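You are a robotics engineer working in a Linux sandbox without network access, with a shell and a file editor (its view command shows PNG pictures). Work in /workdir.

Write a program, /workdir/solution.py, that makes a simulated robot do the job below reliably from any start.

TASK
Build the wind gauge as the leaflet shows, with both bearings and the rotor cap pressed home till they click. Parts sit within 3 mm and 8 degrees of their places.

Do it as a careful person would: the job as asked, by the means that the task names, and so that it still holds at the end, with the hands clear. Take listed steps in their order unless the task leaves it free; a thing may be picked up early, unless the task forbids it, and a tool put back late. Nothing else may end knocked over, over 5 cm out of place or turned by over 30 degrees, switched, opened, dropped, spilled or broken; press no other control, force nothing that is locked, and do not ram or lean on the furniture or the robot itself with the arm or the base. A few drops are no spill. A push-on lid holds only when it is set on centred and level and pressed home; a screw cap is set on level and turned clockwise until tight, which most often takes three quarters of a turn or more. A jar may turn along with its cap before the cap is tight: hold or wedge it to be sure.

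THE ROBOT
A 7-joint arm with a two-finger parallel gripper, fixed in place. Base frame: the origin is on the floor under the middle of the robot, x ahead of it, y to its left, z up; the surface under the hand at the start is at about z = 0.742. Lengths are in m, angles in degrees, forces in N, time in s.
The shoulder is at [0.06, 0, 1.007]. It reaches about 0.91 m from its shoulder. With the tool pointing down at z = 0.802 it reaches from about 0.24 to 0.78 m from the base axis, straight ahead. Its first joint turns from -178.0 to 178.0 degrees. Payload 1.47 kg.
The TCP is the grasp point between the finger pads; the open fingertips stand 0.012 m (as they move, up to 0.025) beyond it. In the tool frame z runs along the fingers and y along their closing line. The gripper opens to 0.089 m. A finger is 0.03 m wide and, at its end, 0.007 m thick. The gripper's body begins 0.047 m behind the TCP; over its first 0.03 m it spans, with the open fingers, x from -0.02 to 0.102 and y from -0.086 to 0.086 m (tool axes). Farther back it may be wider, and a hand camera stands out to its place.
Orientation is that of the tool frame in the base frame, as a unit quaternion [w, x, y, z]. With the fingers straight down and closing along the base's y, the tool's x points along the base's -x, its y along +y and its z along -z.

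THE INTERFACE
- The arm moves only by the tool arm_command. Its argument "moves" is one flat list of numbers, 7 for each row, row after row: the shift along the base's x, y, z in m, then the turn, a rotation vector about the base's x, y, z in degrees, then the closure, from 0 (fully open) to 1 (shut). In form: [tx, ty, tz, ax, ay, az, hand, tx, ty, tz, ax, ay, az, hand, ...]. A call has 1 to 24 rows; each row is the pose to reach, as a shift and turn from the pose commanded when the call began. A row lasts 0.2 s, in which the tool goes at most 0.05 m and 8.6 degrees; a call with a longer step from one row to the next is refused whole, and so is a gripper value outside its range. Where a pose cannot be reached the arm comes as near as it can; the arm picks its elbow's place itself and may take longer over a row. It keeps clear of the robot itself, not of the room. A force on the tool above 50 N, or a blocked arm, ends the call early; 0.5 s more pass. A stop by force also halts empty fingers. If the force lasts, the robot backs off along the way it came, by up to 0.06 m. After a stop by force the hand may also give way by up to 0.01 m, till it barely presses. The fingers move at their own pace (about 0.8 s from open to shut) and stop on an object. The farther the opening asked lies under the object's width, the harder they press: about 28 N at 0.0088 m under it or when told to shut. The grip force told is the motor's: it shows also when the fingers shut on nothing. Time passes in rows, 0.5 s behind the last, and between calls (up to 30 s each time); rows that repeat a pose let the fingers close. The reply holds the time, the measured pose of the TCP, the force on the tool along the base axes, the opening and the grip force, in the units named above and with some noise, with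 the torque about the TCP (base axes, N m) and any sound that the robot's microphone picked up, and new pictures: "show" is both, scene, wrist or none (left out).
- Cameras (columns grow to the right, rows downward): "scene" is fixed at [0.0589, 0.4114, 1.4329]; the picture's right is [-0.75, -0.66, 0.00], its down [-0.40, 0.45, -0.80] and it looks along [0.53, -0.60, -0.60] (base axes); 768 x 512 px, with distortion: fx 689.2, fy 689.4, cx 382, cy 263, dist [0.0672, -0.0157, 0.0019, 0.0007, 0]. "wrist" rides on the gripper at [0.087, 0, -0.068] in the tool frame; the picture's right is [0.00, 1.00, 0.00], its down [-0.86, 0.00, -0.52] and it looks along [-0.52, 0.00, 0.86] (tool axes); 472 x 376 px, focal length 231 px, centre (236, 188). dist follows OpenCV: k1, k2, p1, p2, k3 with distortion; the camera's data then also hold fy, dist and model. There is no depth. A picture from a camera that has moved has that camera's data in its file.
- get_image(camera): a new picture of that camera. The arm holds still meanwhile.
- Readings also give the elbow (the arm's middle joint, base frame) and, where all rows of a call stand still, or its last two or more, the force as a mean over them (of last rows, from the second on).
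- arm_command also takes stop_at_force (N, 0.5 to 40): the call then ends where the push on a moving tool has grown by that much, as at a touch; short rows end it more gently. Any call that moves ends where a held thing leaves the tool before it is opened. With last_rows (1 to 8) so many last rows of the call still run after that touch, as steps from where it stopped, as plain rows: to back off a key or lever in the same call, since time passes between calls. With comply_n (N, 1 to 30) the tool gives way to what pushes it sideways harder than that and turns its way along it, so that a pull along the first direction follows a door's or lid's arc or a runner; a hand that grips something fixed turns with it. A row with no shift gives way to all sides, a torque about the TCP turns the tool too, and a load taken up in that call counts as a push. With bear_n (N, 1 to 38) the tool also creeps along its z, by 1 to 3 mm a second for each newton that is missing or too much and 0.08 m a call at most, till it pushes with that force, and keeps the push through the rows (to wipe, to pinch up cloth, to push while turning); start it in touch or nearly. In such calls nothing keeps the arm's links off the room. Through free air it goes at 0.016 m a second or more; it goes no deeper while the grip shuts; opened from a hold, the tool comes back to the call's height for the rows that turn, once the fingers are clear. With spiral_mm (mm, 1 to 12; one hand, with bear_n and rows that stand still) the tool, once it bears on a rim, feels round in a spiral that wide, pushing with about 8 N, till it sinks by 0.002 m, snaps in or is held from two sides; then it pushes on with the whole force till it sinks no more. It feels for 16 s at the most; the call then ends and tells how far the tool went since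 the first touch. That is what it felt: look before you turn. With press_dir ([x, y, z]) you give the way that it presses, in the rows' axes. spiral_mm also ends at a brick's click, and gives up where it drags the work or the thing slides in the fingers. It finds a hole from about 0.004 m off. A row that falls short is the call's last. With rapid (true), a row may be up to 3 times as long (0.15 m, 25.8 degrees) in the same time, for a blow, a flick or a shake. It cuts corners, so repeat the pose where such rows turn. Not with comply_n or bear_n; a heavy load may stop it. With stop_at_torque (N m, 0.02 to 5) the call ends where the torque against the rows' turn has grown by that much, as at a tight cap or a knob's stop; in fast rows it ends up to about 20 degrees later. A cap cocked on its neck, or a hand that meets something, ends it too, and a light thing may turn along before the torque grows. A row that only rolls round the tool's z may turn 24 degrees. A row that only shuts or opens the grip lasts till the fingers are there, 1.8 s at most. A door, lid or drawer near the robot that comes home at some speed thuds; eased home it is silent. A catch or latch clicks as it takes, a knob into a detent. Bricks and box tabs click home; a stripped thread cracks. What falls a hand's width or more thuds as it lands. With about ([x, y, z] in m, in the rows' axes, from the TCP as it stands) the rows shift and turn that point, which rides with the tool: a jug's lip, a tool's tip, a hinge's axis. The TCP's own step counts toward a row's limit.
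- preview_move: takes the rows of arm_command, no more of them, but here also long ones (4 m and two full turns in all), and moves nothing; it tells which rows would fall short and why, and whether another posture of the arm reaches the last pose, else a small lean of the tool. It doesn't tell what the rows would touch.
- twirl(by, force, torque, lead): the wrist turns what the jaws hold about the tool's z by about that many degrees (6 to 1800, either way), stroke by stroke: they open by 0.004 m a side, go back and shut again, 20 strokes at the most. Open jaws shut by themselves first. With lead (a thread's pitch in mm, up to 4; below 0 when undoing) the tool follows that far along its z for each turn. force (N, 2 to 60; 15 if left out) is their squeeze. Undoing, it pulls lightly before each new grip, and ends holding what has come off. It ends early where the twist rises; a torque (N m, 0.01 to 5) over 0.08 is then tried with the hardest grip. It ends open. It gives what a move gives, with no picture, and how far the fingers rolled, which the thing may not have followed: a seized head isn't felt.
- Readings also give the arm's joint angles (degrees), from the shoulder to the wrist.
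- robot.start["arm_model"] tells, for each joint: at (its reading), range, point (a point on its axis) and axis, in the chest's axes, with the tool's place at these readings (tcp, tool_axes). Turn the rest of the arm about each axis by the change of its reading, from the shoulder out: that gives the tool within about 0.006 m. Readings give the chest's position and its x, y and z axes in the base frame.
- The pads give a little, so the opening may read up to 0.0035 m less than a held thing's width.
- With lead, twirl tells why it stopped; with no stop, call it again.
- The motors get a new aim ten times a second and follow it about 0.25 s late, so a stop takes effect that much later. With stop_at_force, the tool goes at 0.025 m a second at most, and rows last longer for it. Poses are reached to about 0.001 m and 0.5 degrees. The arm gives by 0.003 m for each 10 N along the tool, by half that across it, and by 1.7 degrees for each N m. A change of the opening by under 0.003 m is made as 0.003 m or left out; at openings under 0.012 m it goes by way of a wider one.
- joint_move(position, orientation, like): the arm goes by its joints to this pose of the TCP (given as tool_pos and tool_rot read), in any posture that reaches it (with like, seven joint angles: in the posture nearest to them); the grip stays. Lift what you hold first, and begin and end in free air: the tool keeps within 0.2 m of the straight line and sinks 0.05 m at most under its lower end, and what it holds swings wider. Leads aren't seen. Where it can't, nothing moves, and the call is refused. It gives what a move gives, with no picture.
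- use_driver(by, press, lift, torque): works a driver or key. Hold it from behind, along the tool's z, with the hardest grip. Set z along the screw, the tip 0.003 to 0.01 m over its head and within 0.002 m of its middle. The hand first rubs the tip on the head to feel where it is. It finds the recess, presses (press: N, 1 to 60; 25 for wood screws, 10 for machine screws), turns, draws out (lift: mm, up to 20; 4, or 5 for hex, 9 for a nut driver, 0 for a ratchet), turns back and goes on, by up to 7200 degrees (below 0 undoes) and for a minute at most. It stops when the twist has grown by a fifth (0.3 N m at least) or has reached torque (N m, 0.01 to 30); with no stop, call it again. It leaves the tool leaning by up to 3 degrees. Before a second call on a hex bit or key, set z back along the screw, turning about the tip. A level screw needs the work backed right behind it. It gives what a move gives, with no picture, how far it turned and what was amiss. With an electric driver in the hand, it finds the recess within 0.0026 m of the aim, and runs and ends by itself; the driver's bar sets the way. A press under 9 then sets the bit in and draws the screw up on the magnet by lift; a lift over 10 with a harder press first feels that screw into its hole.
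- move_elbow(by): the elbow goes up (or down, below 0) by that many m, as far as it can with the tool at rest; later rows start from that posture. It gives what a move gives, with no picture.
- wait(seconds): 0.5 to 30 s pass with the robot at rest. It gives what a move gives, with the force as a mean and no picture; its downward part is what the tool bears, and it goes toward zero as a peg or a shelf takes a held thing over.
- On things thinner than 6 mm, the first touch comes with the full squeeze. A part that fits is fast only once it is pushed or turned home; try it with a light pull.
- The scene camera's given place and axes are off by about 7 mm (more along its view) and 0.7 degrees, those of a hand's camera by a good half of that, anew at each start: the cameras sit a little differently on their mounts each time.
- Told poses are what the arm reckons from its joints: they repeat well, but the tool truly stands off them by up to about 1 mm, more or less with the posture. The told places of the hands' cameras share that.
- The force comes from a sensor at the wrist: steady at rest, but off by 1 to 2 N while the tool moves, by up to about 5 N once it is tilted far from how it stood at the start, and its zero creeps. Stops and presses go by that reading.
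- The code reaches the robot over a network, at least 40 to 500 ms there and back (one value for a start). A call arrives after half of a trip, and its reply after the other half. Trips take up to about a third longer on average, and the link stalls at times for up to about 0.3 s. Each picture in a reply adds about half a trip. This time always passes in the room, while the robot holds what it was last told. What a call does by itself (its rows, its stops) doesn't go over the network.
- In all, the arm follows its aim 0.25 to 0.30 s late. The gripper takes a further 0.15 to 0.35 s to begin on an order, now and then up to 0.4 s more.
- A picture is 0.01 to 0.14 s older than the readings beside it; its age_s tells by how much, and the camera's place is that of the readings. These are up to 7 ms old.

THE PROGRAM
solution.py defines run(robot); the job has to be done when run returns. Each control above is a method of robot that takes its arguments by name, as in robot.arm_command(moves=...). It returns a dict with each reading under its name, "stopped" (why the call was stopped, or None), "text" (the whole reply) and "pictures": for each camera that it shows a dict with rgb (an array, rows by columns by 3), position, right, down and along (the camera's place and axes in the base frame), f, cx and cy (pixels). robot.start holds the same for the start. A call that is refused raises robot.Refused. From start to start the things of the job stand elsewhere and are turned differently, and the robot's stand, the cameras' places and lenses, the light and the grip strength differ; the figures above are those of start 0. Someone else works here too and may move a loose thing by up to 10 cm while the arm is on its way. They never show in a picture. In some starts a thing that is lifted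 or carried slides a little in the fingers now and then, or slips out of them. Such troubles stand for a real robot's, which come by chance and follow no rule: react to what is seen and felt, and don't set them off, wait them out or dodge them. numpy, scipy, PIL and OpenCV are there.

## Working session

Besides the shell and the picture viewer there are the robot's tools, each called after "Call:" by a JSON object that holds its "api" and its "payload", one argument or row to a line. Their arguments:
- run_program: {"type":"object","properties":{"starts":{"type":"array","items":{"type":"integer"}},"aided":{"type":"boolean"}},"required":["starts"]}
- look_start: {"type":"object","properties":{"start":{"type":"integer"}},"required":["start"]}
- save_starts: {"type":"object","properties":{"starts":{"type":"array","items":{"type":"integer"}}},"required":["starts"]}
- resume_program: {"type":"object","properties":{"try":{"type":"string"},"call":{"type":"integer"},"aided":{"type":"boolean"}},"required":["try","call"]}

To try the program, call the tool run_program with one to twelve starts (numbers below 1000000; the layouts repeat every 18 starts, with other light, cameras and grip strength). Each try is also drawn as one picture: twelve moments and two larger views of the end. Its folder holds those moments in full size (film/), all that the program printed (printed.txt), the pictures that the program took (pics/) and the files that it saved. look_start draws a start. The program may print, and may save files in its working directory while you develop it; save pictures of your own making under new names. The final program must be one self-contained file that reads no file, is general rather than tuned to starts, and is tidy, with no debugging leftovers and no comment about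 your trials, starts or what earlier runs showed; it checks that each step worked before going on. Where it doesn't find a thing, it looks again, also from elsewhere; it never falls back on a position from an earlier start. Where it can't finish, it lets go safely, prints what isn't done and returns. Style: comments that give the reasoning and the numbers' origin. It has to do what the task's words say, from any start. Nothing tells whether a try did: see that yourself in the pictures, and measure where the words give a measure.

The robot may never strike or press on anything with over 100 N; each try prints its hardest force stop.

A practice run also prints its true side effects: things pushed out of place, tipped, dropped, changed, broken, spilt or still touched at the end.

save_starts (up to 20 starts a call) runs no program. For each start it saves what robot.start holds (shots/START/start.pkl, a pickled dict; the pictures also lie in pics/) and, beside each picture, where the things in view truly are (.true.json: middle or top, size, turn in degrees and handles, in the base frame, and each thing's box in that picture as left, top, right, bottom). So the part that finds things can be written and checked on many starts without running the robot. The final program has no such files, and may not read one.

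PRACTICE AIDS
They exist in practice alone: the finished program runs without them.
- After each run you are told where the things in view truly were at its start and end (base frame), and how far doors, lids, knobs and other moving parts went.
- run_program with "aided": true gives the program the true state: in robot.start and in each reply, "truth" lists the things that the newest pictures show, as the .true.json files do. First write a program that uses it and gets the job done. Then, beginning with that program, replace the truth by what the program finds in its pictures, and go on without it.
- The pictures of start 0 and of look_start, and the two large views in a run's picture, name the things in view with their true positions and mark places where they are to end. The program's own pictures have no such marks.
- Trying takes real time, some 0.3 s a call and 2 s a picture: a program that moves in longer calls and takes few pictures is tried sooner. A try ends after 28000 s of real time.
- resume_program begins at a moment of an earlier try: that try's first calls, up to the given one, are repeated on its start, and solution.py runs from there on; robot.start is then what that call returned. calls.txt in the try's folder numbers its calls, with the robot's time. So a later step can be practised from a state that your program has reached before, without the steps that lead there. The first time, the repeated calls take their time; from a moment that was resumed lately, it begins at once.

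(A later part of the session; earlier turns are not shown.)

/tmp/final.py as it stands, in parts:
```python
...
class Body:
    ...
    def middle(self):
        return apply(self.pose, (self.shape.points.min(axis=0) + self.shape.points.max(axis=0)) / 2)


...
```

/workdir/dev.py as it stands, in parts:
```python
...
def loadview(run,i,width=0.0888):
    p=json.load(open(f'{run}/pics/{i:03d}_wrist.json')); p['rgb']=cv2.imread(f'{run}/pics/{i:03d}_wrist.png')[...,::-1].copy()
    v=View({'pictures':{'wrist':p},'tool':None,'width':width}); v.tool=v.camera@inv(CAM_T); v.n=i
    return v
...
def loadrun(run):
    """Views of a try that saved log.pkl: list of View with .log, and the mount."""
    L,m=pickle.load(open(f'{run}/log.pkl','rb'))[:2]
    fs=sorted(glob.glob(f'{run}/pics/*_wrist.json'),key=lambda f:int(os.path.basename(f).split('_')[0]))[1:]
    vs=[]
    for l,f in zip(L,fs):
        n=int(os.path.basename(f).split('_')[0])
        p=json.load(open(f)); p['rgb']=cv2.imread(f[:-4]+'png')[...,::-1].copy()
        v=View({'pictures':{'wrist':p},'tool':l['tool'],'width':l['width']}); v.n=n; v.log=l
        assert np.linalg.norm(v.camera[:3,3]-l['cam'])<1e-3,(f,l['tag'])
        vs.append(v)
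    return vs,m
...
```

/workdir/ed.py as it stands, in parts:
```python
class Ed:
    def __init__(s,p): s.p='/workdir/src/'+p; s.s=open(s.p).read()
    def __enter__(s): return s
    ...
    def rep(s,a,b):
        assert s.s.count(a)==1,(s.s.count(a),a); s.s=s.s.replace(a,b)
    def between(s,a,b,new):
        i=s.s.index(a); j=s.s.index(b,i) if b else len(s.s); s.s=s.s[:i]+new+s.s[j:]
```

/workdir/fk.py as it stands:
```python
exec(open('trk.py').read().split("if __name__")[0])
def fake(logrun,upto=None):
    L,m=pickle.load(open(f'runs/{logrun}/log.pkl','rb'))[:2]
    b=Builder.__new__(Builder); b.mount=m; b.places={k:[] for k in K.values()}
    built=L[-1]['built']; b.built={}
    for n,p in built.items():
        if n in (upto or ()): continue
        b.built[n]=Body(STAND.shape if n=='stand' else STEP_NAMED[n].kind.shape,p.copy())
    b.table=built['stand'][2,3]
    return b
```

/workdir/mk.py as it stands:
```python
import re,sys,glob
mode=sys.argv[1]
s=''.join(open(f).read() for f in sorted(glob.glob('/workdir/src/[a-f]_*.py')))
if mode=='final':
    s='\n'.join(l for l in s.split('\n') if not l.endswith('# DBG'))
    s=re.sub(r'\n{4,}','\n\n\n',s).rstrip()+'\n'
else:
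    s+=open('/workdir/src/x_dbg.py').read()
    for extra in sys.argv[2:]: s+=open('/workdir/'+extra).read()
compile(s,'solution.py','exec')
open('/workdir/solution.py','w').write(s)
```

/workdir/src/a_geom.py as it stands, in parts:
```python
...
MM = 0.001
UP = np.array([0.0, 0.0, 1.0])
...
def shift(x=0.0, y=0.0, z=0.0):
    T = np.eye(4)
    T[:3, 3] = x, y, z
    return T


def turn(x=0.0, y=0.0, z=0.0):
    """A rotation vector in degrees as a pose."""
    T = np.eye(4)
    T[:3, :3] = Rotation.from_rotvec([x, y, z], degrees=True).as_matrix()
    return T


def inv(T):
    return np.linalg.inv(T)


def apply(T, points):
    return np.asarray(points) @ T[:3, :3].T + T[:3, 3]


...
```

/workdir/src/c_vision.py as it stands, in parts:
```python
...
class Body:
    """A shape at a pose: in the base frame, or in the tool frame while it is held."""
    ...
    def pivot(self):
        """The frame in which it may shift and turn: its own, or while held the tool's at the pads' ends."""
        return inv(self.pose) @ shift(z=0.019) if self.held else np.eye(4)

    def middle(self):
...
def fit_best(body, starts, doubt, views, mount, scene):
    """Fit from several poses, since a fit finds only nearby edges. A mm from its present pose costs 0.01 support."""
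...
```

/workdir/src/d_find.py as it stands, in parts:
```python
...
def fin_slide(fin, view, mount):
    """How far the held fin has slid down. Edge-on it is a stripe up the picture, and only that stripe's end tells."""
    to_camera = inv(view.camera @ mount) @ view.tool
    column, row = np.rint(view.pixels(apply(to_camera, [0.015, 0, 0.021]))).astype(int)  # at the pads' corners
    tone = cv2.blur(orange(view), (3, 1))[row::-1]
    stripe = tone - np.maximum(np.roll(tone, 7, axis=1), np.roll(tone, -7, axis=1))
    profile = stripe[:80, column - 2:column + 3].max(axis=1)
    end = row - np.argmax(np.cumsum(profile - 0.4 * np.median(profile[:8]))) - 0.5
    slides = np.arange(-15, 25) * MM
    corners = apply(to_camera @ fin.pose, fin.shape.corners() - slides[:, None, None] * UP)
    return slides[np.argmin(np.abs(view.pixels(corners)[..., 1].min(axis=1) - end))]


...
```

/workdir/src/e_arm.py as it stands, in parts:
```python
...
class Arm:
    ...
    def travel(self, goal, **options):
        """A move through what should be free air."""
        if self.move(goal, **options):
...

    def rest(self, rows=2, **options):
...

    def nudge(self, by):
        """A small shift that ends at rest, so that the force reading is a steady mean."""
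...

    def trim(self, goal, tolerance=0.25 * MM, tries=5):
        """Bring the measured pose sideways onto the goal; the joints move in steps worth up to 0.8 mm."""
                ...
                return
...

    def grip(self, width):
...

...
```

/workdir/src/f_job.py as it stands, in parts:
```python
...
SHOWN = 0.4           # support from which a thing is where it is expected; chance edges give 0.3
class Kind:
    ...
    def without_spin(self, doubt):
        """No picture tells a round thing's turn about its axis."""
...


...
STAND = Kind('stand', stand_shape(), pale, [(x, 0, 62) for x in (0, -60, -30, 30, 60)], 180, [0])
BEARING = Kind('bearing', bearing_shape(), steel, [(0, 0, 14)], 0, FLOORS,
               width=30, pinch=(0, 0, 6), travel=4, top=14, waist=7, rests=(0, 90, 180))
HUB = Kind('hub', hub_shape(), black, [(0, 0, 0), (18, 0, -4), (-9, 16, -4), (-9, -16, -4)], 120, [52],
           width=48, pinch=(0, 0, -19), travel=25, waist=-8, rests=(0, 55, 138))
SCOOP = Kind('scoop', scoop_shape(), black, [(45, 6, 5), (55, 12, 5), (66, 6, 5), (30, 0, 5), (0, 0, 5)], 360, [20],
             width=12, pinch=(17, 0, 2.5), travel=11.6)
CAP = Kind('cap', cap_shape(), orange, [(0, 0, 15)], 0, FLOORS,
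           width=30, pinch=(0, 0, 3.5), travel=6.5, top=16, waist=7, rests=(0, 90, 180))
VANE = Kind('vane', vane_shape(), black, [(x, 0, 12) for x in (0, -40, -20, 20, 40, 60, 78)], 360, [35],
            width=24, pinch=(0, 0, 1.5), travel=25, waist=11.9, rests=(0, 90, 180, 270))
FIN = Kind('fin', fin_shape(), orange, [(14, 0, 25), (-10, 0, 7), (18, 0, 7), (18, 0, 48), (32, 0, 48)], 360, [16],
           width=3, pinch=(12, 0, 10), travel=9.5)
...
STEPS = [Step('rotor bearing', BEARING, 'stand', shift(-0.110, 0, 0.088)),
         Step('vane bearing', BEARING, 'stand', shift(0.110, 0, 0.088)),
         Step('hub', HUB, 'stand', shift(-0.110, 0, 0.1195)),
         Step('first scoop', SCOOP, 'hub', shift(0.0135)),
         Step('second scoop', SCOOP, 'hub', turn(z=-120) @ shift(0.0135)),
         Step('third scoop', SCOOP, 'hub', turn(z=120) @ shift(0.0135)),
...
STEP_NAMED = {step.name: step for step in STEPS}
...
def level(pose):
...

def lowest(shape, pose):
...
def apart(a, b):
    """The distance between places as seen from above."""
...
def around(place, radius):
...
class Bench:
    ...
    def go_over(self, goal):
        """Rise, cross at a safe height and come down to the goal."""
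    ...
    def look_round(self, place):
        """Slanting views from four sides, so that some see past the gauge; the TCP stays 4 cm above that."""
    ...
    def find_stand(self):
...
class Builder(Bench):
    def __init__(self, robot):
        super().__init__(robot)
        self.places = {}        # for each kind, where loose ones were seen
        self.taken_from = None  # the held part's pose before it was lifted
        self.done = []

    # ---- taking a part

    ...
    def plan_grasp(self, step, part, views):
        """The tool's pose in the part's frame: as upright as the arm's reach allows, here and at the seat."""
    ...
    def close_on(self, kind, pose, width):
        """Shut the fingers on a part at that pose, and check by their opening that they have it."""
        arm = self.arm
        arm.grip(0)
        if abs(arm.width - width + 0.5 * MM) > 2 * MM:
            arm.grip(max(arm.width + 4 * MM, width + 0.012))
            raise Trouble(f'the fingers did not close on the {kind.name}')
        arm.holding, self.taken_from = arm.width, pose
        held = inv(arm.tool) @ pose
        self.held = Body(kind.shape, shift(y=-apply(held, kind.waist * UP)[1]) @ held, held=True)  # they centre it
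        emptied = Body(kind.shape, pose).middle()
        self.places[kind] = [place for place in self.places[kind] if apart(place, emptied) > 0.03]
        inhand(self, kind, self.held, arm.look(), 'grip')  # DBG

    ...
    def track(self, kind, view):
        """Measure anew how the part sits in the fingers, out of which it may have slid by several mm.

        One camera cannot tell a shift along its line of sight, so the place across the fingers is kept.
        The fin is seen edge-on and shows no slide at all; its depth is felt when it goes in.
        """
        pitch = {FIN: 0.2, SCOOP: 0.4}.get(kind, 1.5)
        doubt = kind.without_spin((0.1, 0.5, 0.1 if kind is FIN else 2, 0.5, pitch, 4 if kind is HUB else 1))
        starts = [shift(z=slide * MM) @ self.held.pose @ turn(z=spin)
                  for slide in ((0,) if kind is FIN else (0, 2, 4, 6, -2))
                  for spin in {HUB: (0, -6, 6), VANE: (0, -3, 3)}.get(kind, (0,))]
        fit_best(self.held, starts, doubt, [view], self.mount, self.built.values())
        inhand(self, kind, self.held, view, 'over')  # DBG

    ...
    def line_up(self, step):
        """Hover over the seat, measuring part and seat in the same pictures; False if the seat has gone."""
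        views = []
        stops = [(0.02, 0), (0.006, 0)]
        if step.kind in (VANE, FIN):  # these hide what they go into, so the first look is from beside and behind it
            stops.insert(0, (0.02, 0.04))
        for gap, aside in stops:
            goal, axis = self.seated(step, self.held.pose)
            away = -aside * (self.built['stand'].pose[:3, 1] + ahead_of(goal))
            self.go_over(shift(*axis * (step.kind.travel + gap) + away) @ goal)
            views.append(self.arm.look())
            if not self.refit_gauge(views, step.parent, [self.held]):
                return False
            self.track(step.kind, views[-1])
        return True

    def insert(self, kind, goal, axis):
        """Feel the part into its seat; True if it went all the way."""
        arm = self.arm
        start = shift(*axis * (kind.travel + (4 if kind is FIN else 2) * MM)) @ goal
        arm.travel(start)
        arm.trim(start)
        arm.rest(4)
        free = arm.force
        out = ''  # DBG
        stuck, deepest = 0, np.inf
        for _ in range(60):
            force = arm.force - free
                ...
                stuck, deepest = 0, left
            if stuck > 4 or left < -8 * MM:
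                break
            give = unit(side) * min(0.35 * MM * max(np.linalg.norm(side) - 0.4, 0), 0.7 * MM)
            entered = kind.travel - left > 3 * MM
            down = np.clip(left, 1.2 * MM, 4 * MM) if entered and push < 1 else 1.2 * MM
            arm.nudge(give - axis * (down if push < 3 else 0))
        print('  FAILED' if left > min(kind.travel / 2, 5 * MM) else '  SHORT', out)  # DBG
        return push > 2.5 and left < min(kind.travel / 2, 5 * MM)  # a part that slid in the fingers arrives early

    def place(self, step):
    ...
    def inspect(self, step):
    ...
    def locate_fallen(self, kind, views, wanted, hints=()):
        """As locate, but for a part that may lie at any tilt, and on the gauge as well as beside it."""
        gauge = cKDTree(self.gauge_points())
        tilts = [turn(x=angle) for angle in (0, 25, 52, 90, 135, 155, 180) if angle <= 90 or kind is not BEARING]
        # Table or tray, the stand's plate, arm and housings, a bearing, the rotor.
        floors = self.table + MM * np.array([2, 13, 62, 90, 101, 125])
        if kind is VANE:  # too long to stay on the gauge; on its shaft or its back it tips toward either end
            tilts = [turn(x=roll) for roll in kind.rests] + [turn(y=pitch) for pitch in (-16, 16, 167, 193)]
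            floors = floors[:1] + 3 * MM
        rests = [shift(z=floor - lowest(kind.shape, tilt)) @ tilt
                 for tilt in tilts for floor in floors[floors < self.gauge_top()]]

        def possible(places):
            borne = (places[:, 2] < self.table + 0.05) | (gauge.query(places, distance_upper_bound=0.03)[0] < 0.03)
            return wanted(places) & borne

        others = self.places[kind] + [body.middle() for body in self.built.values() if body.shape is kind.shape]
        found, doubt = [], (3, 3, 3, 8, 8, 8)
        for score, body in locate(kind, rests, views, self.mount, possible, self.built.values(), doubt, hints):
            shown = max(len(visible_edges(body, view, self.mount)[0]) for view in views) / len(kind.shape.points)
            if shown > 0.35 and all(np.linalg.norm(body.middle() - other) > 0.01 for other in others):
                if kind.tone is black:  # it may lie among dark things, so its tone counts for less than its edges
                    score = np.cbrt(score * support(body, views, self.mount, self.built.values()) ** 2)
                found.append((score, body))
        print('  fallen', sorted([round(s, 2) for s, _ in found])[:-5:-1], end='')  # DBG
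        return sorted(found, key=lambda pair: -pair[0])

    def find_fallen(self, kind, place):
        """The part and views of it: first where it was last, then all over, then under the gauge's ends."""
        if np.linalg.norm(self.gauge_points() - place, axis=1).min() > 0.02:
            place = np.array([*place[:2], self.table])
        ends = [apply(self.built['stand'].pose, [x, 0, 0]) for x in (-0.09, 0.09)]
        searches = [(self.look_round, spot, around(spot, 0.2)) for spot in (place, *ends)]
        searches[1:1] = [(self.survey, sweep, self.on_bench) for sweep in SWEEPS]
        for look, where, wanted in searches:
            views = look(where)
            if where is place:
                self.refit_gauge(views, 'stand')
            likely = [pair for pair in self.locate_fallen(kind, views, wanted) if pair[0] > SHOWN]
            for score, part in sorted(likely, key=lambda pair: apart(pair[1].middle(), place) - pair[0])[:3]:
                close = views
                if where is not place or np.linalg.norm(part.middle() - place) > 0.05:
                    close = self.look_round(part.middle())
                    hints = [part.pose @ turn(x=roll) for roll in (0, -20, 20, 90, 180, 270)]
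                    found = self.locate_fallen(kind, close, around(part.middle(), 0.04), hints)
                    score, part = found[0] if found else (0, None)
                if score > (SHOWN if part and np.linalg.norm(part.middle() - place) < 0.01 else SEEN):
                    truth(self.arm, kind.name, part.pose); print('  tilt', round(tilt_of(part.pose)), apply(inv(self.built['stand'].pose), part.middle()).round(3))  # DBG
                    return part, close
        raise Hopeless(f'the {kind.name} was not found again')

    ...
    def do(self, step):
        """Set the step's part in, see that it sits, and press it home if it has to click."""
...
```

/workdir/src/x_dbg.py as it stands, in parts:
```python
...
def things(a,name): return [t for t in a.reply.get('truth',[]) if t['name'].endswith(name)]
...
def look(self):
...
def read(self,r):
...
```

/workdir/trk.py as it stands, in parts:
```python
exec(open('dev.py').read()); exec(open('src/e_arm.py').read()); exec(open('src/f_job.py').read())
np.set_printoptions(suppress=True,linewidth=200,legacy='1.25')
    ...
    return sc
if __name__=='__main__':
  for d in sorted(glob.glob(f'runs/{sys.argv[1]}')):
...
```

View /workdir/v/a.png

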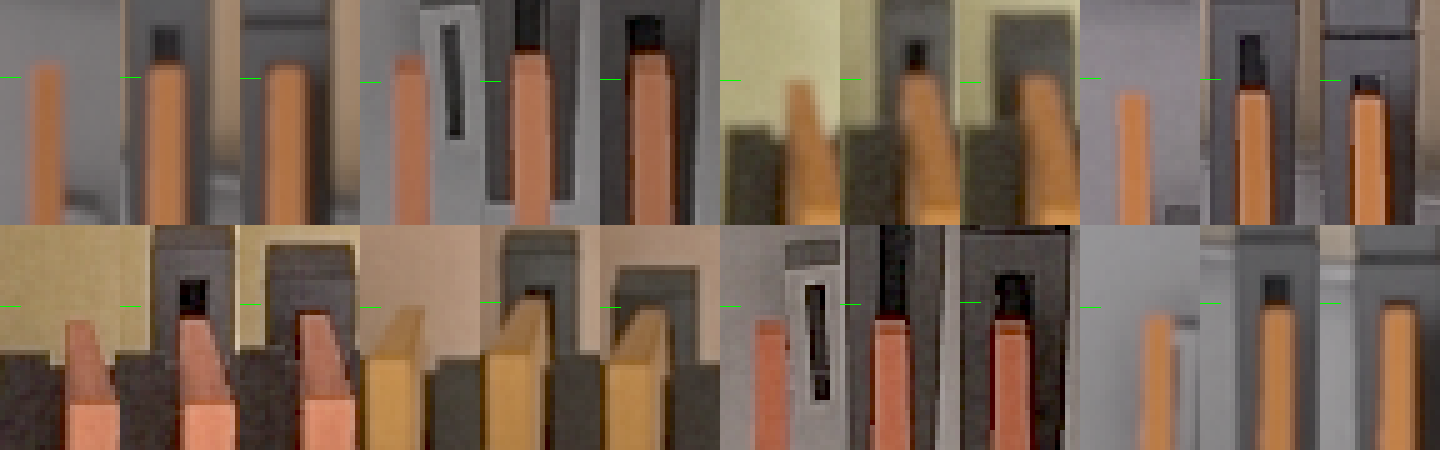

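```bash
cd /workdir && cat > /tmp/e.py <<'EOF'
from ed import Ed
with Ed('c_vision.py') as e:
    e.rep('''        """The frame in which it may shift and turn: its own, or while held the tool's at the pads' ends."""
        return inv(self.pose) @ shift(z=0.019) if self.held else np.eye(4)
''','''        """The frame in which it may shift and turn: its own, or while held one at the pads' ends with z downward."""
        if not self.held:
            return np.eye(4)
        return inv(self.pose) @ shift(z=0.019) @ turn(y=-np.degrees(np.arcsin(self.pose[0, 2])))
''')
with Ed('d_find.py') as e:
    e.rep("slides = np.arange(-15, 25) * MM","slides = np.arange(30) * MM")
with Ed('f_job.py') as e:
    e.between('''        """Measure anew how the part sits in the fingers''','''        fit_best(self.held''','''        """Measure anew how the part sits in the fingers, in which it may have slid down by several mm.

        One camera tells a shift along its line of sight badly, so the place as seen from above is kept.
        """
        if kind is FIN:  # its slide is told only to 3 mm, so that much is left to be felt when it goes in
            self.held.pose = self.held.pose @ shift(z=min(3 * MM - fin_slide(self.held, view, self.mount), 0))
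        pitch = {FIN: 0.2, SCOOP: 0.4}.get(kind, 1.5)
        doubt = kind.without_spin((0.1, 0.5, 0.1 if kind is FIN else 2, 0.5, pitch, 4 if kind is HUB else 1))
        down = (self.held.pose @ self.held.pivot())[:3, 2]
        starts = [shift(*slide * MM * down) @ self.held.pose @ turn(z=spin)
                  for slide in ((0,) if kind is FIN else (0, 2, 4, 6, 8, -2))
                  for spin in {HUB: (0, -6, 6), VANE: (0, -3, 3)}.get(kind, (0,))]
''')
EOF
cat ed.py; PYTHONPATH=. python3 /tmp/e.py; grep -n -A20 "def track" src/f_job.py
cat > t.py <<'EOF'
import sys
if sys.argv[1]=='old':
    src=open('dev.py').read().replace('/workdir/src/','/workdir/src_old7/'); exec(src); exec(open('src_old7/e_arm.py').read()); exec(open('src_old7/f_job.py').read())
    K={k.name:k for k in (BEARING,HUB,SCOOP,CAP,VANE,FIN)}
    MID=dict(bearing=[0,0,.007],hub=[0,0,-.0125],scoop=[.036,.0075,.005],cap=[0,0,.008],vane=[.0025,0,-.0036],fin=[.01,0,.023])
else: exec(open('trk.py').read().split("if __name__")[0])
import io,contextlib
from multiprocessing import Pool
def inhand(*a): pass
def one(d):
    out=[]
    try: vs,m=loadrun(d)
    except Exception: return out
    b=Builder.__new__(Builder); b.mount=m; b.held=None
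    for v in vs:
        l=v.log
        if 'kind' not in l or not l['truth'] or 'built' not in l: continue
        kind=K[l['kind']]; ts=[t for t in l['truth'] if t['name'].endswith(l['kind'])]
        if l['what']=='grip': b.held=Body(kind.shape,l['held'].copy(),True); h=l['held'].copy(); cnt=0; continue
        if abs(h[0,2])<0.1 and kind is not VANE: continue
        b.built={n:Body(STAND.shape if n=='stand' else STEP_NAMED[n].kind.shape,p) for n,p in l['built'].items()}
        with contextlib.redirect_stdout(io.StringIO()): b.track(kind,v)
        cnt+=1
        if ts and cnt==(3 if kind in (VANE,FIN) else 2):
            c=apply(v.tool@b.held.pose,MID[kind.name]); t=min(ts,key=lambda t:np.linalg.norm(c-t['centre']))
            out.append((d[5:],kind.name,(c-t['centre'])*1000,(apply(v.tool@h,MID[kind.name])-t['centre'])[2]*1000))
    return out
R=sum(Pool(8).map(one,[d for d in sorted(glob.glob('runs/0*')) if os.path.exists(d+'/log.pkl') and int(d[5:8])>=19]),[])
for k in K:
    e=np.array([r[2] for r in R if r[1]==k])
    if len(e): print(k,len(e),'xy',np.percentile(np.linalg.norm(e[:,:2],axis=1),[50,90,100]).round(2),'z',np.percentile(e[:,2],[0,10,50,90,100]).round(2))
for r in R:
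    if r[1]=='vane' and (r[3]>2 or np.linalg.norm(r[2])>2): print(r[0],r[1],r[2].round(1),round(r[3],1))
EOF
nproc; OMP_NUM_THREADS=1 python3 t.py old; OMP_NUM_THREADS=1 python3 t.py new
```

```text
class Ed:
    def __init__(s,p): s.p='/workdir/src/'+p; s.s=open(s.p).read()
    def __enter__(s): return s
    def __exit__(s,t,*a):
        if t is None: open(s.p,'w').write(s.s)
    def rep(s,a,b):
        assert s.s.count(a)==1,(s.s.count(a),a); s.s=s.s.replace(a,b)
    def between(s,a,b,new):
        i=s.s.index(a); j=s.s.index(b,i) if b else len(s.s); s.s=s.s[:i]+new+s.s[j:]
508:    def track(self, kind, view):
509-        """Measure anew how the part sits in the fingers, in which it may have slid down by several mm.
510-
511-        One camera tells a shift along its line of sight badly, so the place as seen from above is kept.
512-        """
513-        if kind is FIN:  # its slide is told only to 3 mm, so that much is left to be felt when it goes in
514-            self.held.pose = self.held.pose @ shift(z=min(3 * MM - fin_slide(self.held, view, self.mount), 0))
515-        pitch = {FIN: 0.2, SCOOP: 0.4}.get(kind, 1.5)
516-        doubt = kind.without_spin((0.1, 0.5, 0.1 if kind is FIN else 2, 0.5, pitch, 4 if kind is HUB else 1))
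517-        down = (self.held.pose @ self.held.pivot())[:3, 2]
518-        starts = [shift(*slide * MM * down) @ self.held.pose @ turn(z=spin)
519-                  for slide in ((0,) if kind is FIN else (0, 2, 4, 6, 8, -2))
520-                  for spin in {HUB: (0, -6, 6), VANE: (0, -3, 3)}.get(kind, (0,))]
521-        fit_best(self.held, starts, doubt, [view], self.mount, self.built.values())
522-        inhand(self, kind, self.held, view, 'over')  # DBG
523-
524-    # ---- setting it in
525-
526-    def line_up(self, step):
527-        """Hover over the seat, measuring part and seat in the same pictures; False if the seat has gone."""
528-        views = []
2
hub 52 xy [0.55 1.14 1.5 ] z [-0.8  -0.51  0.41  1.03  1.7 ]
scoop 9 xy [0.74 1.06 1.16] z [0.13 0.17 0.8  1.64 1.77]
vane 33 xy [0.69 1.39 2.82] z [-1.87 -1.69 -0.58  0.85  2.56]
fin 23 xy [0.92 1.73 3.19] z [-3.61 -1.27 -0.07  0.87  4.53]
019_start212 vane [-1.  -0.3 -1.9] -1.0
022_start225 vane [0.5 1.2 2.6] 4.8
025_start231 vane [ 0.9 -0.5 -1.3] 2.5
025_start240 vane [ 0.4  0.9 -1.8] -1.4
041_start331 vane [ 0.4 -2.8  1.9] 4.8
hub 52 xy [0.58 1.18 1.67] z [-0.82 -0.54  0.41  0.98  1.84]
scoop 9 xy [0.76 1.21 1.21] z [0.37 0.38 1.33 3.95 4.4 ]
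vane 33 xy [0.66 1.11 1.69] z [-3.06 -2.66 -0.9   0.7   1.29]
fin 23 xy [0.92 1.73 3.19] z [-3.61 -2.7  -0.18  0.87  3.53]
019_start212 vane [-1.  -0.4 -3.1] -1.0
019_start212 vane [-0.5 -0.2 -2.1] -0.8
019_start212 vane [-0.8 -0.5 -2. ] -0.2
019_start212 vane [-0.1 -1.2 -2.1] -0.5
022_start225 vane [ 0.5  0.7 -1.8] 4.8
023_start212 vane [-0.9 -0.5 -2.2] -1.1
025_start230 vane [ 0.6  0.4 -2.7] -0.7
025_start231 vane [1.  0.5 1. ] 2.5
025_start236 vane [ 0.  -0.6 -2.9] -0.9
025_start237 vane [ 0.6 -0.4 -2.3] -1.2
025_start239 vane [ 0.4 -0.3 -2.4] -0.9
025_start240 vane [ 0.4  1.  -2.2] -1.4
041_start324 vane [-0.  -0.4 -2.3] -1.2
041_start327 vane [-0.1  0.  -3. ] -0.4
041_start331 vane [ 0.5  0.1 -0.9] 4.8
```

```bash
cd /workdir && sed -i "s/if abs(h\[0,2\])<0.1 and kind is not VANE: continue/if abs(h[0,2])<0.1 or kind is not SCOOP: continue/; s/if r\[1\]=='vane' and .*: print/if 1: print/; s/out.append((d\[5:\],/out.append((d[5:]+f' {v.n} lean {np.degrees(np.arcsin(h[0,2])):.0f} rot {rotvec(b.held.pose@inv(h)).round(1)} org {(v.tool[:3,:3]@(b.held.pose-h)[:3,3]*1000).round(1)}',/" t.py;  OMP_NUM_THREADS=1 python3 t.py old; OMP_NUM_THREADS=1 python3 t.py new
```

```text
scoop 9 xy [0.74 1.06 1.16] z [0.13 0.17 0.8  1.64 1.77]
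019_start210 270 lean 15 rot [0.1 0.4 0. ] org [ 0.6 -0.6  2.5] scoop [0.6 0.4 1.8] -0.5
019_start214 284 lean 21 rot [0.4 0.2 0.1] org [-0.1 -0.6  1.5] scoop [0.3 0.  0.2] -1.1
019_start215 271 lean 6 rot [-0.   0.4  0.1] org [ 0.1 -0.1  1.5] scoop [-0.5  0.9  0.2] -1.0
019_start220 270 lean 6 rot [-0.7 -0.1 -0.1] org [-0.  -0.1  1.2] scoop [-1.   0.5  0.5] -0.8
023_start226 291 lean 9 rot [ 0.1  0.4 -0.1] org [-0.2 -0.1  1.4] scoop [0.6 0.1 1.2] -0.0
025_start232 262 lean 21 rot [-0.2  0.  -0.5] org [-0.2 -0.2  0.4] scoop [ 0.5 -0.7  1.1] 0.6
025_start233 258 lean 6 rot [-0.2  0.4 -0.1] org [-0.1 -0.   1.2] scoop [ 0.7 -0.1  0.8] -0.1
025_start238 265 lean 9 rot [0.  0.3 0.2] org [ 0.6 -0.2  1.4] scoop [0.7 0.5 1.6] 0.4
025_start239 287 lean 9 rot [-0.3  0.1 -0.1] org [ 0.3 -0.2  1.4] scoop [ 0.1 -0.2  0.1] -1.3
scoop 9 xy [0.76 1.21 1.21] z [0.37 0.38 1.33 3.95 4.4 ]
019_start210 270 lean 15 rot [ 0.   0.1 -0.1] org [ 0.6 -0.   4.9] scoop [0.6 1.  4.4] -0.5
019_start214 284 lean 21 rot [0.4 0.1 0.1] org [-0.2 -0.2  5.1] scoop [0.2 0.5 3.8] -1.1
019_start215 271 lean 6 rot [-0.1  0.5  0.1] org [ 0.1 -0.   1.6] scoop [-0.4  1.   0.4] -1.0
019_start220 270 lean 6 rot [-0.7  0.3 -0.1] org [-0.   0.   1.8] scoop [-1.   0.6  0.9] -0.8
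023_start226 291 lean 9 rot [ 0.1  0.4 -0.1] org [-0.2  0.1  1.6] scoop [0.6 0.3 1.3] -0.0
025_start232 262 lean 21 rot [-0.2  0.1 -0.5] org [-0.2 -0.   1. ] scoop [ 0.5 -0.5  1.6] 0.6
025_start233 258 lean 6 rot [-0.2  0.5 -0.1] org [-0.1  0.1  1.3] scoop [0.8 0.  0.9] -0.1
025_start238 265 lean 9 rot [0.  0.3 0.3] org [0.6 0.  1.4] scoop [0.7 0.7 1.6] 0.4
025_start239 287 lean 9 rot [-0.3  0.3 -0.1] org [0.3 0.  1.8] scoop [0.1 0.  0.4] -1.3
```

```bash
cd /workdir && cat > /tmp/e.py <<'EOF'
from ed import Ed
with Ed('f_job.py') as e:
    e.rep('''        self.done = []

    # ---- taking''','''        self.gripped = None     # its pose in the fingers at that time
        self.done = []

    # ---- taking''')
    e.rep('''        self.held = Body(kind.shape, shift(y=-apply(held, kind.waist * UP)[1]) @ held, held=True)  # they centre it
''','''        self.gripped = shift(y=-apply(held, kind.waist * UP)[1]) @ held  # the fingers centre it
        self.held = Body(kind.shape, self.gripped, held=True)
''')
    e.rep('''        inhand(self, kind, self.held, view, 'over')  # DBG
''','''        risen = (inv(self.gripped) @ self.held.pose)[2, 3]  # nothing slides upward, but the grip was 1.5 mm in doubt
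        self.held.pose = self.held.pose @ shift(z=min(1.5 * MM - risen, 0))
        inhand(self, kind, self.held, view, 'over')  # DBG
''')
    e.rep('''        stops = [(0.02, 0), (0.006, 0)]
''','''        stops = [(0.02, 0), (0.010 if step.kind is FIN else 0.006, 0)]
''')
    e.rep("(4 if kind is FIN else 2) * MM","(7 if kind is FIN else 2) * MM")
    e.rep('''        return push > 2.5 and left < min(kind.travel / 2, 5 * MM)  # a part that slid in the fingers arrives early
''','''        # A part that has slid in the fingers arrives early.
        if kind is FIN:
            return push > 2.5 and (left < 3 * MM or self.in_slot())
        return push > 2.5 and left < min(kind.travel / 2, 5 * MM)

    def in_slot(self):
        """Whether the held fin's tab is in the slot: eased up by half its length, it still cannot move lengthwise."""
        arm, seated = self.arm, self.arm.aim
        along = (seated @ self.held.pose)[:3, 0]
        arm.travel(shift(z=FIN.travel / 2) @ seated)
        arm.rest(3)
        free = arm.force
        for _ in range(7):  # slot and bearing leave about 2 mm of play
            arm.nudge(-0.7 * MM * along)
            print('  slot', (arm.force - free).round(1), end='')  # DBG
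            if (arm.force - free) @ along > 1.3:
                arm.travel(seated, step=0.002)
                return True
        return False
''')
    e.between('''            for score, part in sorted(likely,''','''                if score > (SHOWN if part''','''            for _, part in sorted(likely, key=lambda pair: apart(pair[1].middle(), place) - pair[0])[:3]:
                well_seen = where is place and np.linalg.norm(part.middle() - place) < 0.05
                close = views if well_seen else self.look_round(part.middle())
                hints = [part.pose @ shift(z=kind.waist) @ turn(x=roll) @ shift(z=-kind.waist)
                         for roll in (0, -20, 20, 90, 180, 270)]  # rolled over, a part looks much the same
                found = self.locate_fallen(kind, close, around(part.middle(), 0.04), hints)
                score, part = found[0] if found else (0, None)
''')
    e.rep('''            if shown > 0.35 and all(np.linalg.norm(body.middle() - other) > 0.01 for other in others):
''','''            sunk = lowest(kind.shape, body.pose) < self.table - 0.015
            if shown > 0.35 and not sunk and all(np.linalg.norm(body.middle() - other) > 0.01 for other in others):
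''')
EOF
PYTHONPATH=. python3 /tmp/e.py; cat > t.py <<'EOF'
exec(open('fk.py').read())
b=fake('041_start324',('vane','fin'))
class A: reply={}
b.arm=A
def truth(*a): pass
for ns in ((645,649,653,657),(675,679,683,687),(705,709,713,717),(520,524,528,532)):
    b.look_round=lambda p:[loadview('runs/040_start324',n) for n in ns]
    b.find_fallen(VANE,np.array([0.462,-0.162,0.75] if ns[0]>600 else [0.58,-0.3,0.75]))
EOF
python3 t.py
```

```text
   stand 0.72 4 [ 0.4 -0.2]  fallen [0.67, 0.42, 0.24, 0.21]  fallen [0.79, 0.23, 0.18, 0.16]  tilt 87 [-0.007 -0.196  0.009]
   stand 0.73 4 [-0. -0.]  fallen [0.69, 0.44, 0.27, 0.22]  fallen [0.8, 0.2, 0.17, 0.09]  tilt 92 [-0.007 -0.196  0.011]
   stand 0.73 4 [-0.1  0.1]  fallen [0.68, 0.44, 0.27, 0.2]  fallen [0.81, 0.19, 0.16, 0.13]  tilt 91 [-0.007 -0.196  0.011]
   stand 0.69 4 [0.  0.2]  fallen [0.82, 0.38, 0.3, 0.28]  fallen [0.82, 0.19, 0.16]  tilt 179 [ 0.112 -0.073  0.025]
```

```bash
cd /workdir && cat > fin5.py <<'EOF'

STEPS[:]=[STEPS[1],STEPS[7],STEPS[8]]
_ins=Builder.insert; MISS=[]
def ins(self,kind,goal,axis):
    if MISS and kind is FIN:
        m=MISS.pop(0); print('  MISS',m); goal=shift(*self.built['vane'].pose[:3,:3]@np.array([*m,0])*MM)@goal
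    r=_ins(self,kind,goal,axis); print('  => insert',r,[t['centre'] for t in (self.arm.look(),things(self.arm,'fin'))[1]] if kind is FIN else '')
    return r
Builder.insert=ins
def build(self):
    self.find_stand()
    for step in STEPS:
        print('==',step.name,self.arm.reply['clock']); self.do(step); self.done.append(step)
    arm=self.arm
    for s,miss in ((6,[]),(14,[(0,2.7)]),(4,[(3,0)]),(18,[(-3,0)])):
        print('== slide',s,miss)
        part=self.built.pop('fin'); grasp=self.plan_grasp(step,part,[])
        tool=shift(z=s*MM)@level(part.pose)@grasp
        self.go_over(shift(z=0.06)@tool); arm.grip(0.021); arm.travel(tool,step=0.005); arm.trim(tool)
        self.close_on(FIN,shift(z=s*MM)@level(part.pose),FIN.width)
        MISS[:]=miss; self.place(step); print('  inspect',self.inspect(step))
Builder.build=build
EOF
python3 mk.py debug fin5.py; sed -i "s/print('.\\\\n'\*3+' '\*3000+'.')/print('.\\\\n'*3+' '*3000+'.')/" src/x_dbg.py
```

```text
(no output)
```

Call:
{"api": "run_program", "payload": {
  "starts": [325,327,331],
  "aided": true
}}

```text
start 325: the program ran to its end; ended at 825 s after 454 calls; force stops 0; side effects: none; picture: runs/046_start325/film.png
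truly, at the start (base frame, m): wind gauge arm middle [0.649, -0.178, 0.789], turned -98.0 degrees; rotor hub middle [0.723, 0.185, 0.782], turned -98.0 degrees; wind scoop middle [0.743, 0.091, 0.768], turned -98.0 degrees; wind scoop middle [0.669, 0.101, 0.768], turned -98.0 degrees; wind scoop middle [0.595, 0.111, 0.768], turned -98.0 degrees; wind vane middle [0.633, -0.457, 0.775], turned -90.0 degrees; tail fin middle [0.558, -0.439, 0.783], turned -91.0 degrees; sealed bearing middle [0.488, -0.418, 0.754], turned -91.0 degrees; sealed bearing middle [0.487, -0.493, 0.754], turned -91.0 degrees; rotor cap middle [0.624, 0.198, 0.755], turned -98.0 degrees
truly, at the end (base frame, m): wind gauge arm middle [0.649, -0.178, 0.789], turned -98.0 degrees; rotor hub middle [0.723, 0.185, 0.782], turned -98.0 degrees; wind scoop middle [0.743, 0.091, 0.768], turned -98.0 degrees; wind scoop middle [0.669, 0.101, 0.768], turned -98.0 degrees; wind scoop middle [0.595, 0.111, 0.768], turned -98.0 degrees; wind vane middle [0.634, -0.29, 0.842], turned -101.0 degrees; tail fin middle [0.62, -0.36, 0.883], turned -101.0 degrees; sealed bearing middle [0.635, -0.287, 0.837], turned -84.0 degrees; sealed bearing middle [0.563, -0.526, 0.754], turned -93.0 degrees; rotor cap middle [0.624, 0.198, 0.755], turned -98.0 degrees
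                                                                                                                                                                                                                                                                                                                                                                                                                                                                                                                                                                                                                                                                                                                                                                                                                                                                                                                                                                                                                                                                                                                                                                                                                                                                                                                                                                                                                                                                                                                                                                                                                                                                                                                                                                                                                                                                                                                                                                                                                                                                                                                                                                                                                                                                                                                                                                                                                                                                                                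                                                                                                  .

start 327: the program ran to its end; ended at 1039 s after 708 calls; force stops 0; side effects: none; picture: runs/046_start327/film.png
truly, at the start (base frame, m): wind gauge arm middle [0.656, -0.17, 0.78], turned -92.0 degrees; rotor hub middle [0.691, 0.199, 0.773], turned -92.0 degrees; wind scoop middle [0.721, 0.107, 0.759], turned -92.0 degrees; wind scoop middle [0.646, 0.109, 0.759], turned -92.0 degrees; wind scoop middle [0.571, 0.111, 0.759], turned -92.0 degrees; wind vane middle [0.681, -0.471, 0.766], turned -96.0 degrees; tail fin middle [0.609, -0.445, 0.774], turned -96.0 degrees; sealed bearing middle [0.541, -0.418, 0.745], turned -96.0 degrees; sealed bearing middle [0.533, -0.492, 0.745], turned -96.0 degrees; rotor cap middle [0.591, 0.202, 0.746], turned -92.0 degrees; rotor parts tray middle [0.639, 0.13, 0.751], turned -92.0 degrees
truly, at the end (base frame, m): wind gauge arm middle [0.656, -0.17, 0.78], turned -92.0 degrees; rotor hub middle [0.691, 0.199, 0.773], turned -92.0 degrees; wind scoop middle [0.721, 0.107, 0.759], turned -92.0 degrees; wind scoop middle [0.646, 0.109, 0.759], turned -92.0 degrees; wind scoop middle [0.571, 0.111, 0.759], turned -92.0 degrees; wind vane middle [0.652, -0.283, 0.833], turned -90.0 degrees; tail fin middle [0.653, -0.354, 0.874], turned -90.0 degrees; sealed bearing middle [0.541, -0.418, 0.745], turned -96.0 degrees; sealed bearing middle [0.653, -0.28, 0.828], turned -90.0 degrees; rotor cap middle [0.591, 0.202, 0.746], turned -92.0 degrees
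                                                                                                                                                                                                                                                                                                                                                                                                                                                                                                                                                                                                                                                                                                                                                                                                                                                                                                                                                                                                                                                                                                                                                                                                                                                                                                                                                                                                                                                                                                                                                                                                                                                                                                                                                                                                                                                                                                                                                                                                                                                                                                                                                                                                                                                                                                                                                                                                                                                                                                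                                                                                                  .

start 331: the program ran to its end; ended at 825 s after 372 calls; force stops 0; side effects: none; picture: runs/046_start331/film.png
truly, at the start (base frame, m): wind gauge arm middle [0.653, -0.196, 0.791], turned -93.0 degrees; rotor hub middle [0.697, 0.173, 0.784], turned -93.0 degrees; wind scoop middle [0.725, 0.08, 0.77], turned -93.0 degrees; wind scoop middle [0.65, 0.084, 0.77], turned -93.0 degrees; wind scoop middle [0.575, 0.088, 0.77], turned -93.0 degrees; wind vane middle [0.682, -0.529, 0.776], turned -104.0 degrees; tail fin middle [0.614, -0.494, 0.784], turned -104.0 degrees; sealed bearing middle [0.551, -0.458, 0.756], turned -104.0 degrees; sealed bearing middle [0.532, -0.531, 0.756], turned -104.0 degrees; rotor cap middle [0.597, 0.178, 0.757], turned -93.0 degrees; rotor parts tray middle [0.643, 0.105, 0.762], turned -93.0 degrees
truly, at the end (base frame, m): wind gauge arm middle [0.653, -0.196, 0.791], turned -93.0 degrees; rotor hub middle [0.697, 0.173, 0.784], turned -93.0 degrees; wind scoop middle [0.725, 0.08, 0.77], turned -93.0 degrees; wind scoop middle [0.65, 0.084, 0.77], turned -93.0 degrees; wind scoop middle [0.575, 0.088, 0.77], turned -93.0 degrees; wind vane middle [0.585, -0.197, 0.762], turned -59.0 degrees; tail fin middle [0.679, -0.372, 0.746], turned -139.0 degrees; sealed bearing middle [0.551, -0.458, 0.756], turned -104.0 degrees; sealed bearing middle [0.648, -0.306, 0.839], turned -84.0 degrees; rotor cap middle [0.597, 0.178, 0.757], turned -93.0 degrees
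                                                                                                                                                                                                                                                                                                                                                                                                                                                                                                                                                                                                                                                                                                                                                                                                                                                                                                                                                                                                                                                                                                                                                                                                                                                                                                                                                                                                                                                                                                                                                                                                                                                                                                                                                                                                                                                                                                                                                                                                                                                                                                                                                                                                                                                                                                                                                                                                                                                                                                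                                                                                                  .
```

```bash
cd /workdir && cat > fs.sh <<'EOF'
sed -n '/== fin/,$p' $1 | grep -v '^      D' | grep -E '^==|MISS|  in |FAILED|SHORT|slot|insert|inspect|!!|: |respin' | sed -E 's/ +/ /g; s/(in|FAILED|SHORT) .*(\[[^]]*\]F\[[^]]*\])$/\1 \2/; s/slot //g; s/.*respin/respin/' | cut -c1-220 | tr '\n' '|' | sed 's/|==/\n==/g'; echo
EOF
for s in 325 327 331; do echo "### $s"; bash fs.sh runs/046_start$s/printed.txt; done
```

```text
### 325
== fin 325.4| in [ 0.3 -0.6 1.5]F[-0.1 -1.5 3.9]| => insert True [[0.624, -0.36, 0.885]]
== slide 6 []| in [ 0.2 -0.1 -0.5]F[-0.1 -1.2 4.2]| => insert True [[0.624, -0.361, 0.884]]| inspect True
== slide 14 [(0, 2.7)]| MISS (0, 2.7)| SHORT [-1.2 1.5 1.9]F[-0.3 0.2 4.3]| => insert True [[0.624, -0.361, 0.884]]| inspect True
== slide 4 [(3, 0)]| MISS (3, 0)| in [-0.1 1.8 -0.2]F[-0.6 0.8 4.1]| => insert True [[0.623, -0.361, 0.883]]| inspect True
== slide 18 [(-3, 0)]| MISS (-3, 0)| FAILED [ 0. -0.2 9.7]F[-0.2 -0.4 3.2]| [-0.2 0.2 0.2] [-0.2 0.1 0.3] [-0.3 0. 0.2] [-0.5 -0.1 0.4] [-0.5 -0.1 0.4] [-0.3 0.3 0.1] [0.1 0.1 0.2] => insert False [[0.622, -0.352, 0.896]]| in [-0.8 -0. -1.6]F[-0.6 -0.6 3.8]| => insert True [[0.62, -0.36, 0.884]]| inspect True|
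### 327
== fin 267.3| in [ 0.7 -0.9 -2.9]F[-0.6 -1.1 4. ]| => insert True [[0.65, -0.353, 0.876]]
== slide 6 []| in [0.4 0. 0.3]F[-0.3 -0.4 3.2]| => insert True [[0.65, -0.354, 0.875]]| inspect True
== slide 14 [(0, 2.7)]|respin vane 2.0 0.59| MISS (0, 2.7)| FAILED [-0.1 0.1 14. ]F[ 0.1 -0.1 4.1]| [-0. -0. 0.] [ 0. -0. 0.1] [ 0. -0. 0.1] [-0. 0. 0.1] [-0. 0. 0.1] [ 0.1 0. -0. ] [ 0. 0. -0.1] => insert False [[0.653, -0.351, 0.887]]|respin vane -0.9 0.79| FAILED [-0.7 0.3 13.1]F[-0. -0.2 3.1]| [-0. 0.1 -0. ] [-0. 0.1 -0. ] [-0. 0.1 -0. ] [ 0. 0.1 -0. ] [ 0. 0.1 -0.1] [ 0.1 0.1 -0.1] [ 0.1 -0.3 0.2] => insert False [[0.649, -0.351, 0.886]]| FAILED [ 0. 0. 12.]F[-0.1 -0.5 3.5]| [0. 0. 0.] [ 0. 0. -0.] [-0.1 0. 0. ] [-0.1 -0. 0.1] [-0.1 -0.1 0.1] [-0.1 0. 0. ] [-0. 0. 0.] => insert False [[0.649, -0.352, 0.886]]| FAILED [-0.9 -1.6 15. ]F[-0. -0.4 4. ]| [-0. 0. 0.] [ 0.1 -0.1 0. ] [ 0. -0.1 0. ] [ 0.2 -0. -0. ] [ 0.2 -0.1 0. ] [ 0.1 -0. -0. ] [ 0.1 -0. 0. ] => insert False [[0.65, -0.353, 0.885]]| FAILED [-0. -0.4 15.1]F[-0.3 0. 3.8]| [ 0.1 0.1 -0. ] [ 0.1 0. -0.1] [ 0.1 0. -0.1] [ 0.1 -0. -0.1] [0. 0. 0.] [ 0. -0. 0.] [ 0. -0. 0.1] => insert False [[0.652, -0.352, 0.885]]| FAILED [-0.1 -0.4 13.9]F[-0.1 -0.4 4.1]| [-0. -0. -0.1] [ 0. -0. -0.1] [-0.2 -0.1 -0.1] [-0.2 -0.1 -0.1] [-0.1 0. 0. ] [-0. -0.1 0.1] [-0.1 -0.2 0.1] => insert False [[0.65, -0.353, 0.885]]| FAILED [ 0.5 0.2 12.3]F[-0.4 0.2 4. ]| [-0.1 0.1 0. ] [-0.1 0.1 0. ] [-0.1 0.2 0.1] [-0.1 0.1 0. ] [-0. -0. 0.] [-0.1 0. 0.1] [ 0. 0. -0.] => insert False [[0.65, -0.354, 0.885]]| FAILED [0.4 0.4 6.1]F[-0.1 0.1 4. ]| [ 0. 0.1 -0. ] [-0.1 -0.7 0.2] [-0.1 -1. 0.5] [-0.1 -2.5 0.7] => insert True [[0.65, -0.354, 0.875]]| inspect True
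== slide 4 [(3, 0)]| MISS (3, 0)| in [-0.4 2.5 -0.1]F[-0.7 0.3 4.1]| => insert True [[0.651, -0.355, 0.875]]| inspect True
== slide 18 [(-3, 0)]| MISS (-3, 0)| FAILED [0.2 0.3 9. ]F[-0.1 -0.2 4. ]| [ 0. -0. 0.] [-0. 0. -0.1] [-0.1 0.1 -0.1] [ 0. 0. -0.] [-0.1 0.2 -0.1] [-0.1 0.2 -0.1] [-0.1 0.1 -0. ] => insert False [[0.651, -0.346, 0.887]]| in [-0.1 -0.3 -1.6]F[-0.3 -0.8 3.3]| => insert True [[0.652, -0.354, 0.875]]| inspect True|
### 331
== fin 268.9| SHORT . . . . . . . . . . . . . . [-0.1 0.9 -2.7]F[0.2 1.4 1.6] [-0.4 1.5 -4.7]F[0.1 1.5 0.7] . . .| => insert False [[0.643, -0.378, 0.887]]| in [ 1.2 1. -4.4]F[0.1 1.9 3.2]| => insert True [[0.644, -0.379, 0.892]]
== slide 6 []|respin vane 6.3 0.17|respin vane 2.6 0.16|respin vane -0.0 0.17|respin vane -2.7 0.21|respin vane -0.1 0.22|respin vane 5.9 0.25|respin vane -0.3 0.24|respin vane 38.2 0.36|respin vane 3.2 0.31|respin vane 3.5 0.31|Stopped: the fin does not go in.| SHORT . . . . . . . . . . . . . . . . . . .| => insert False [[0.644, -0.384, 0.873]]| !! 816.5 [0.6441, -0.3769, 0.8984] 0.0147 thud None []|
```

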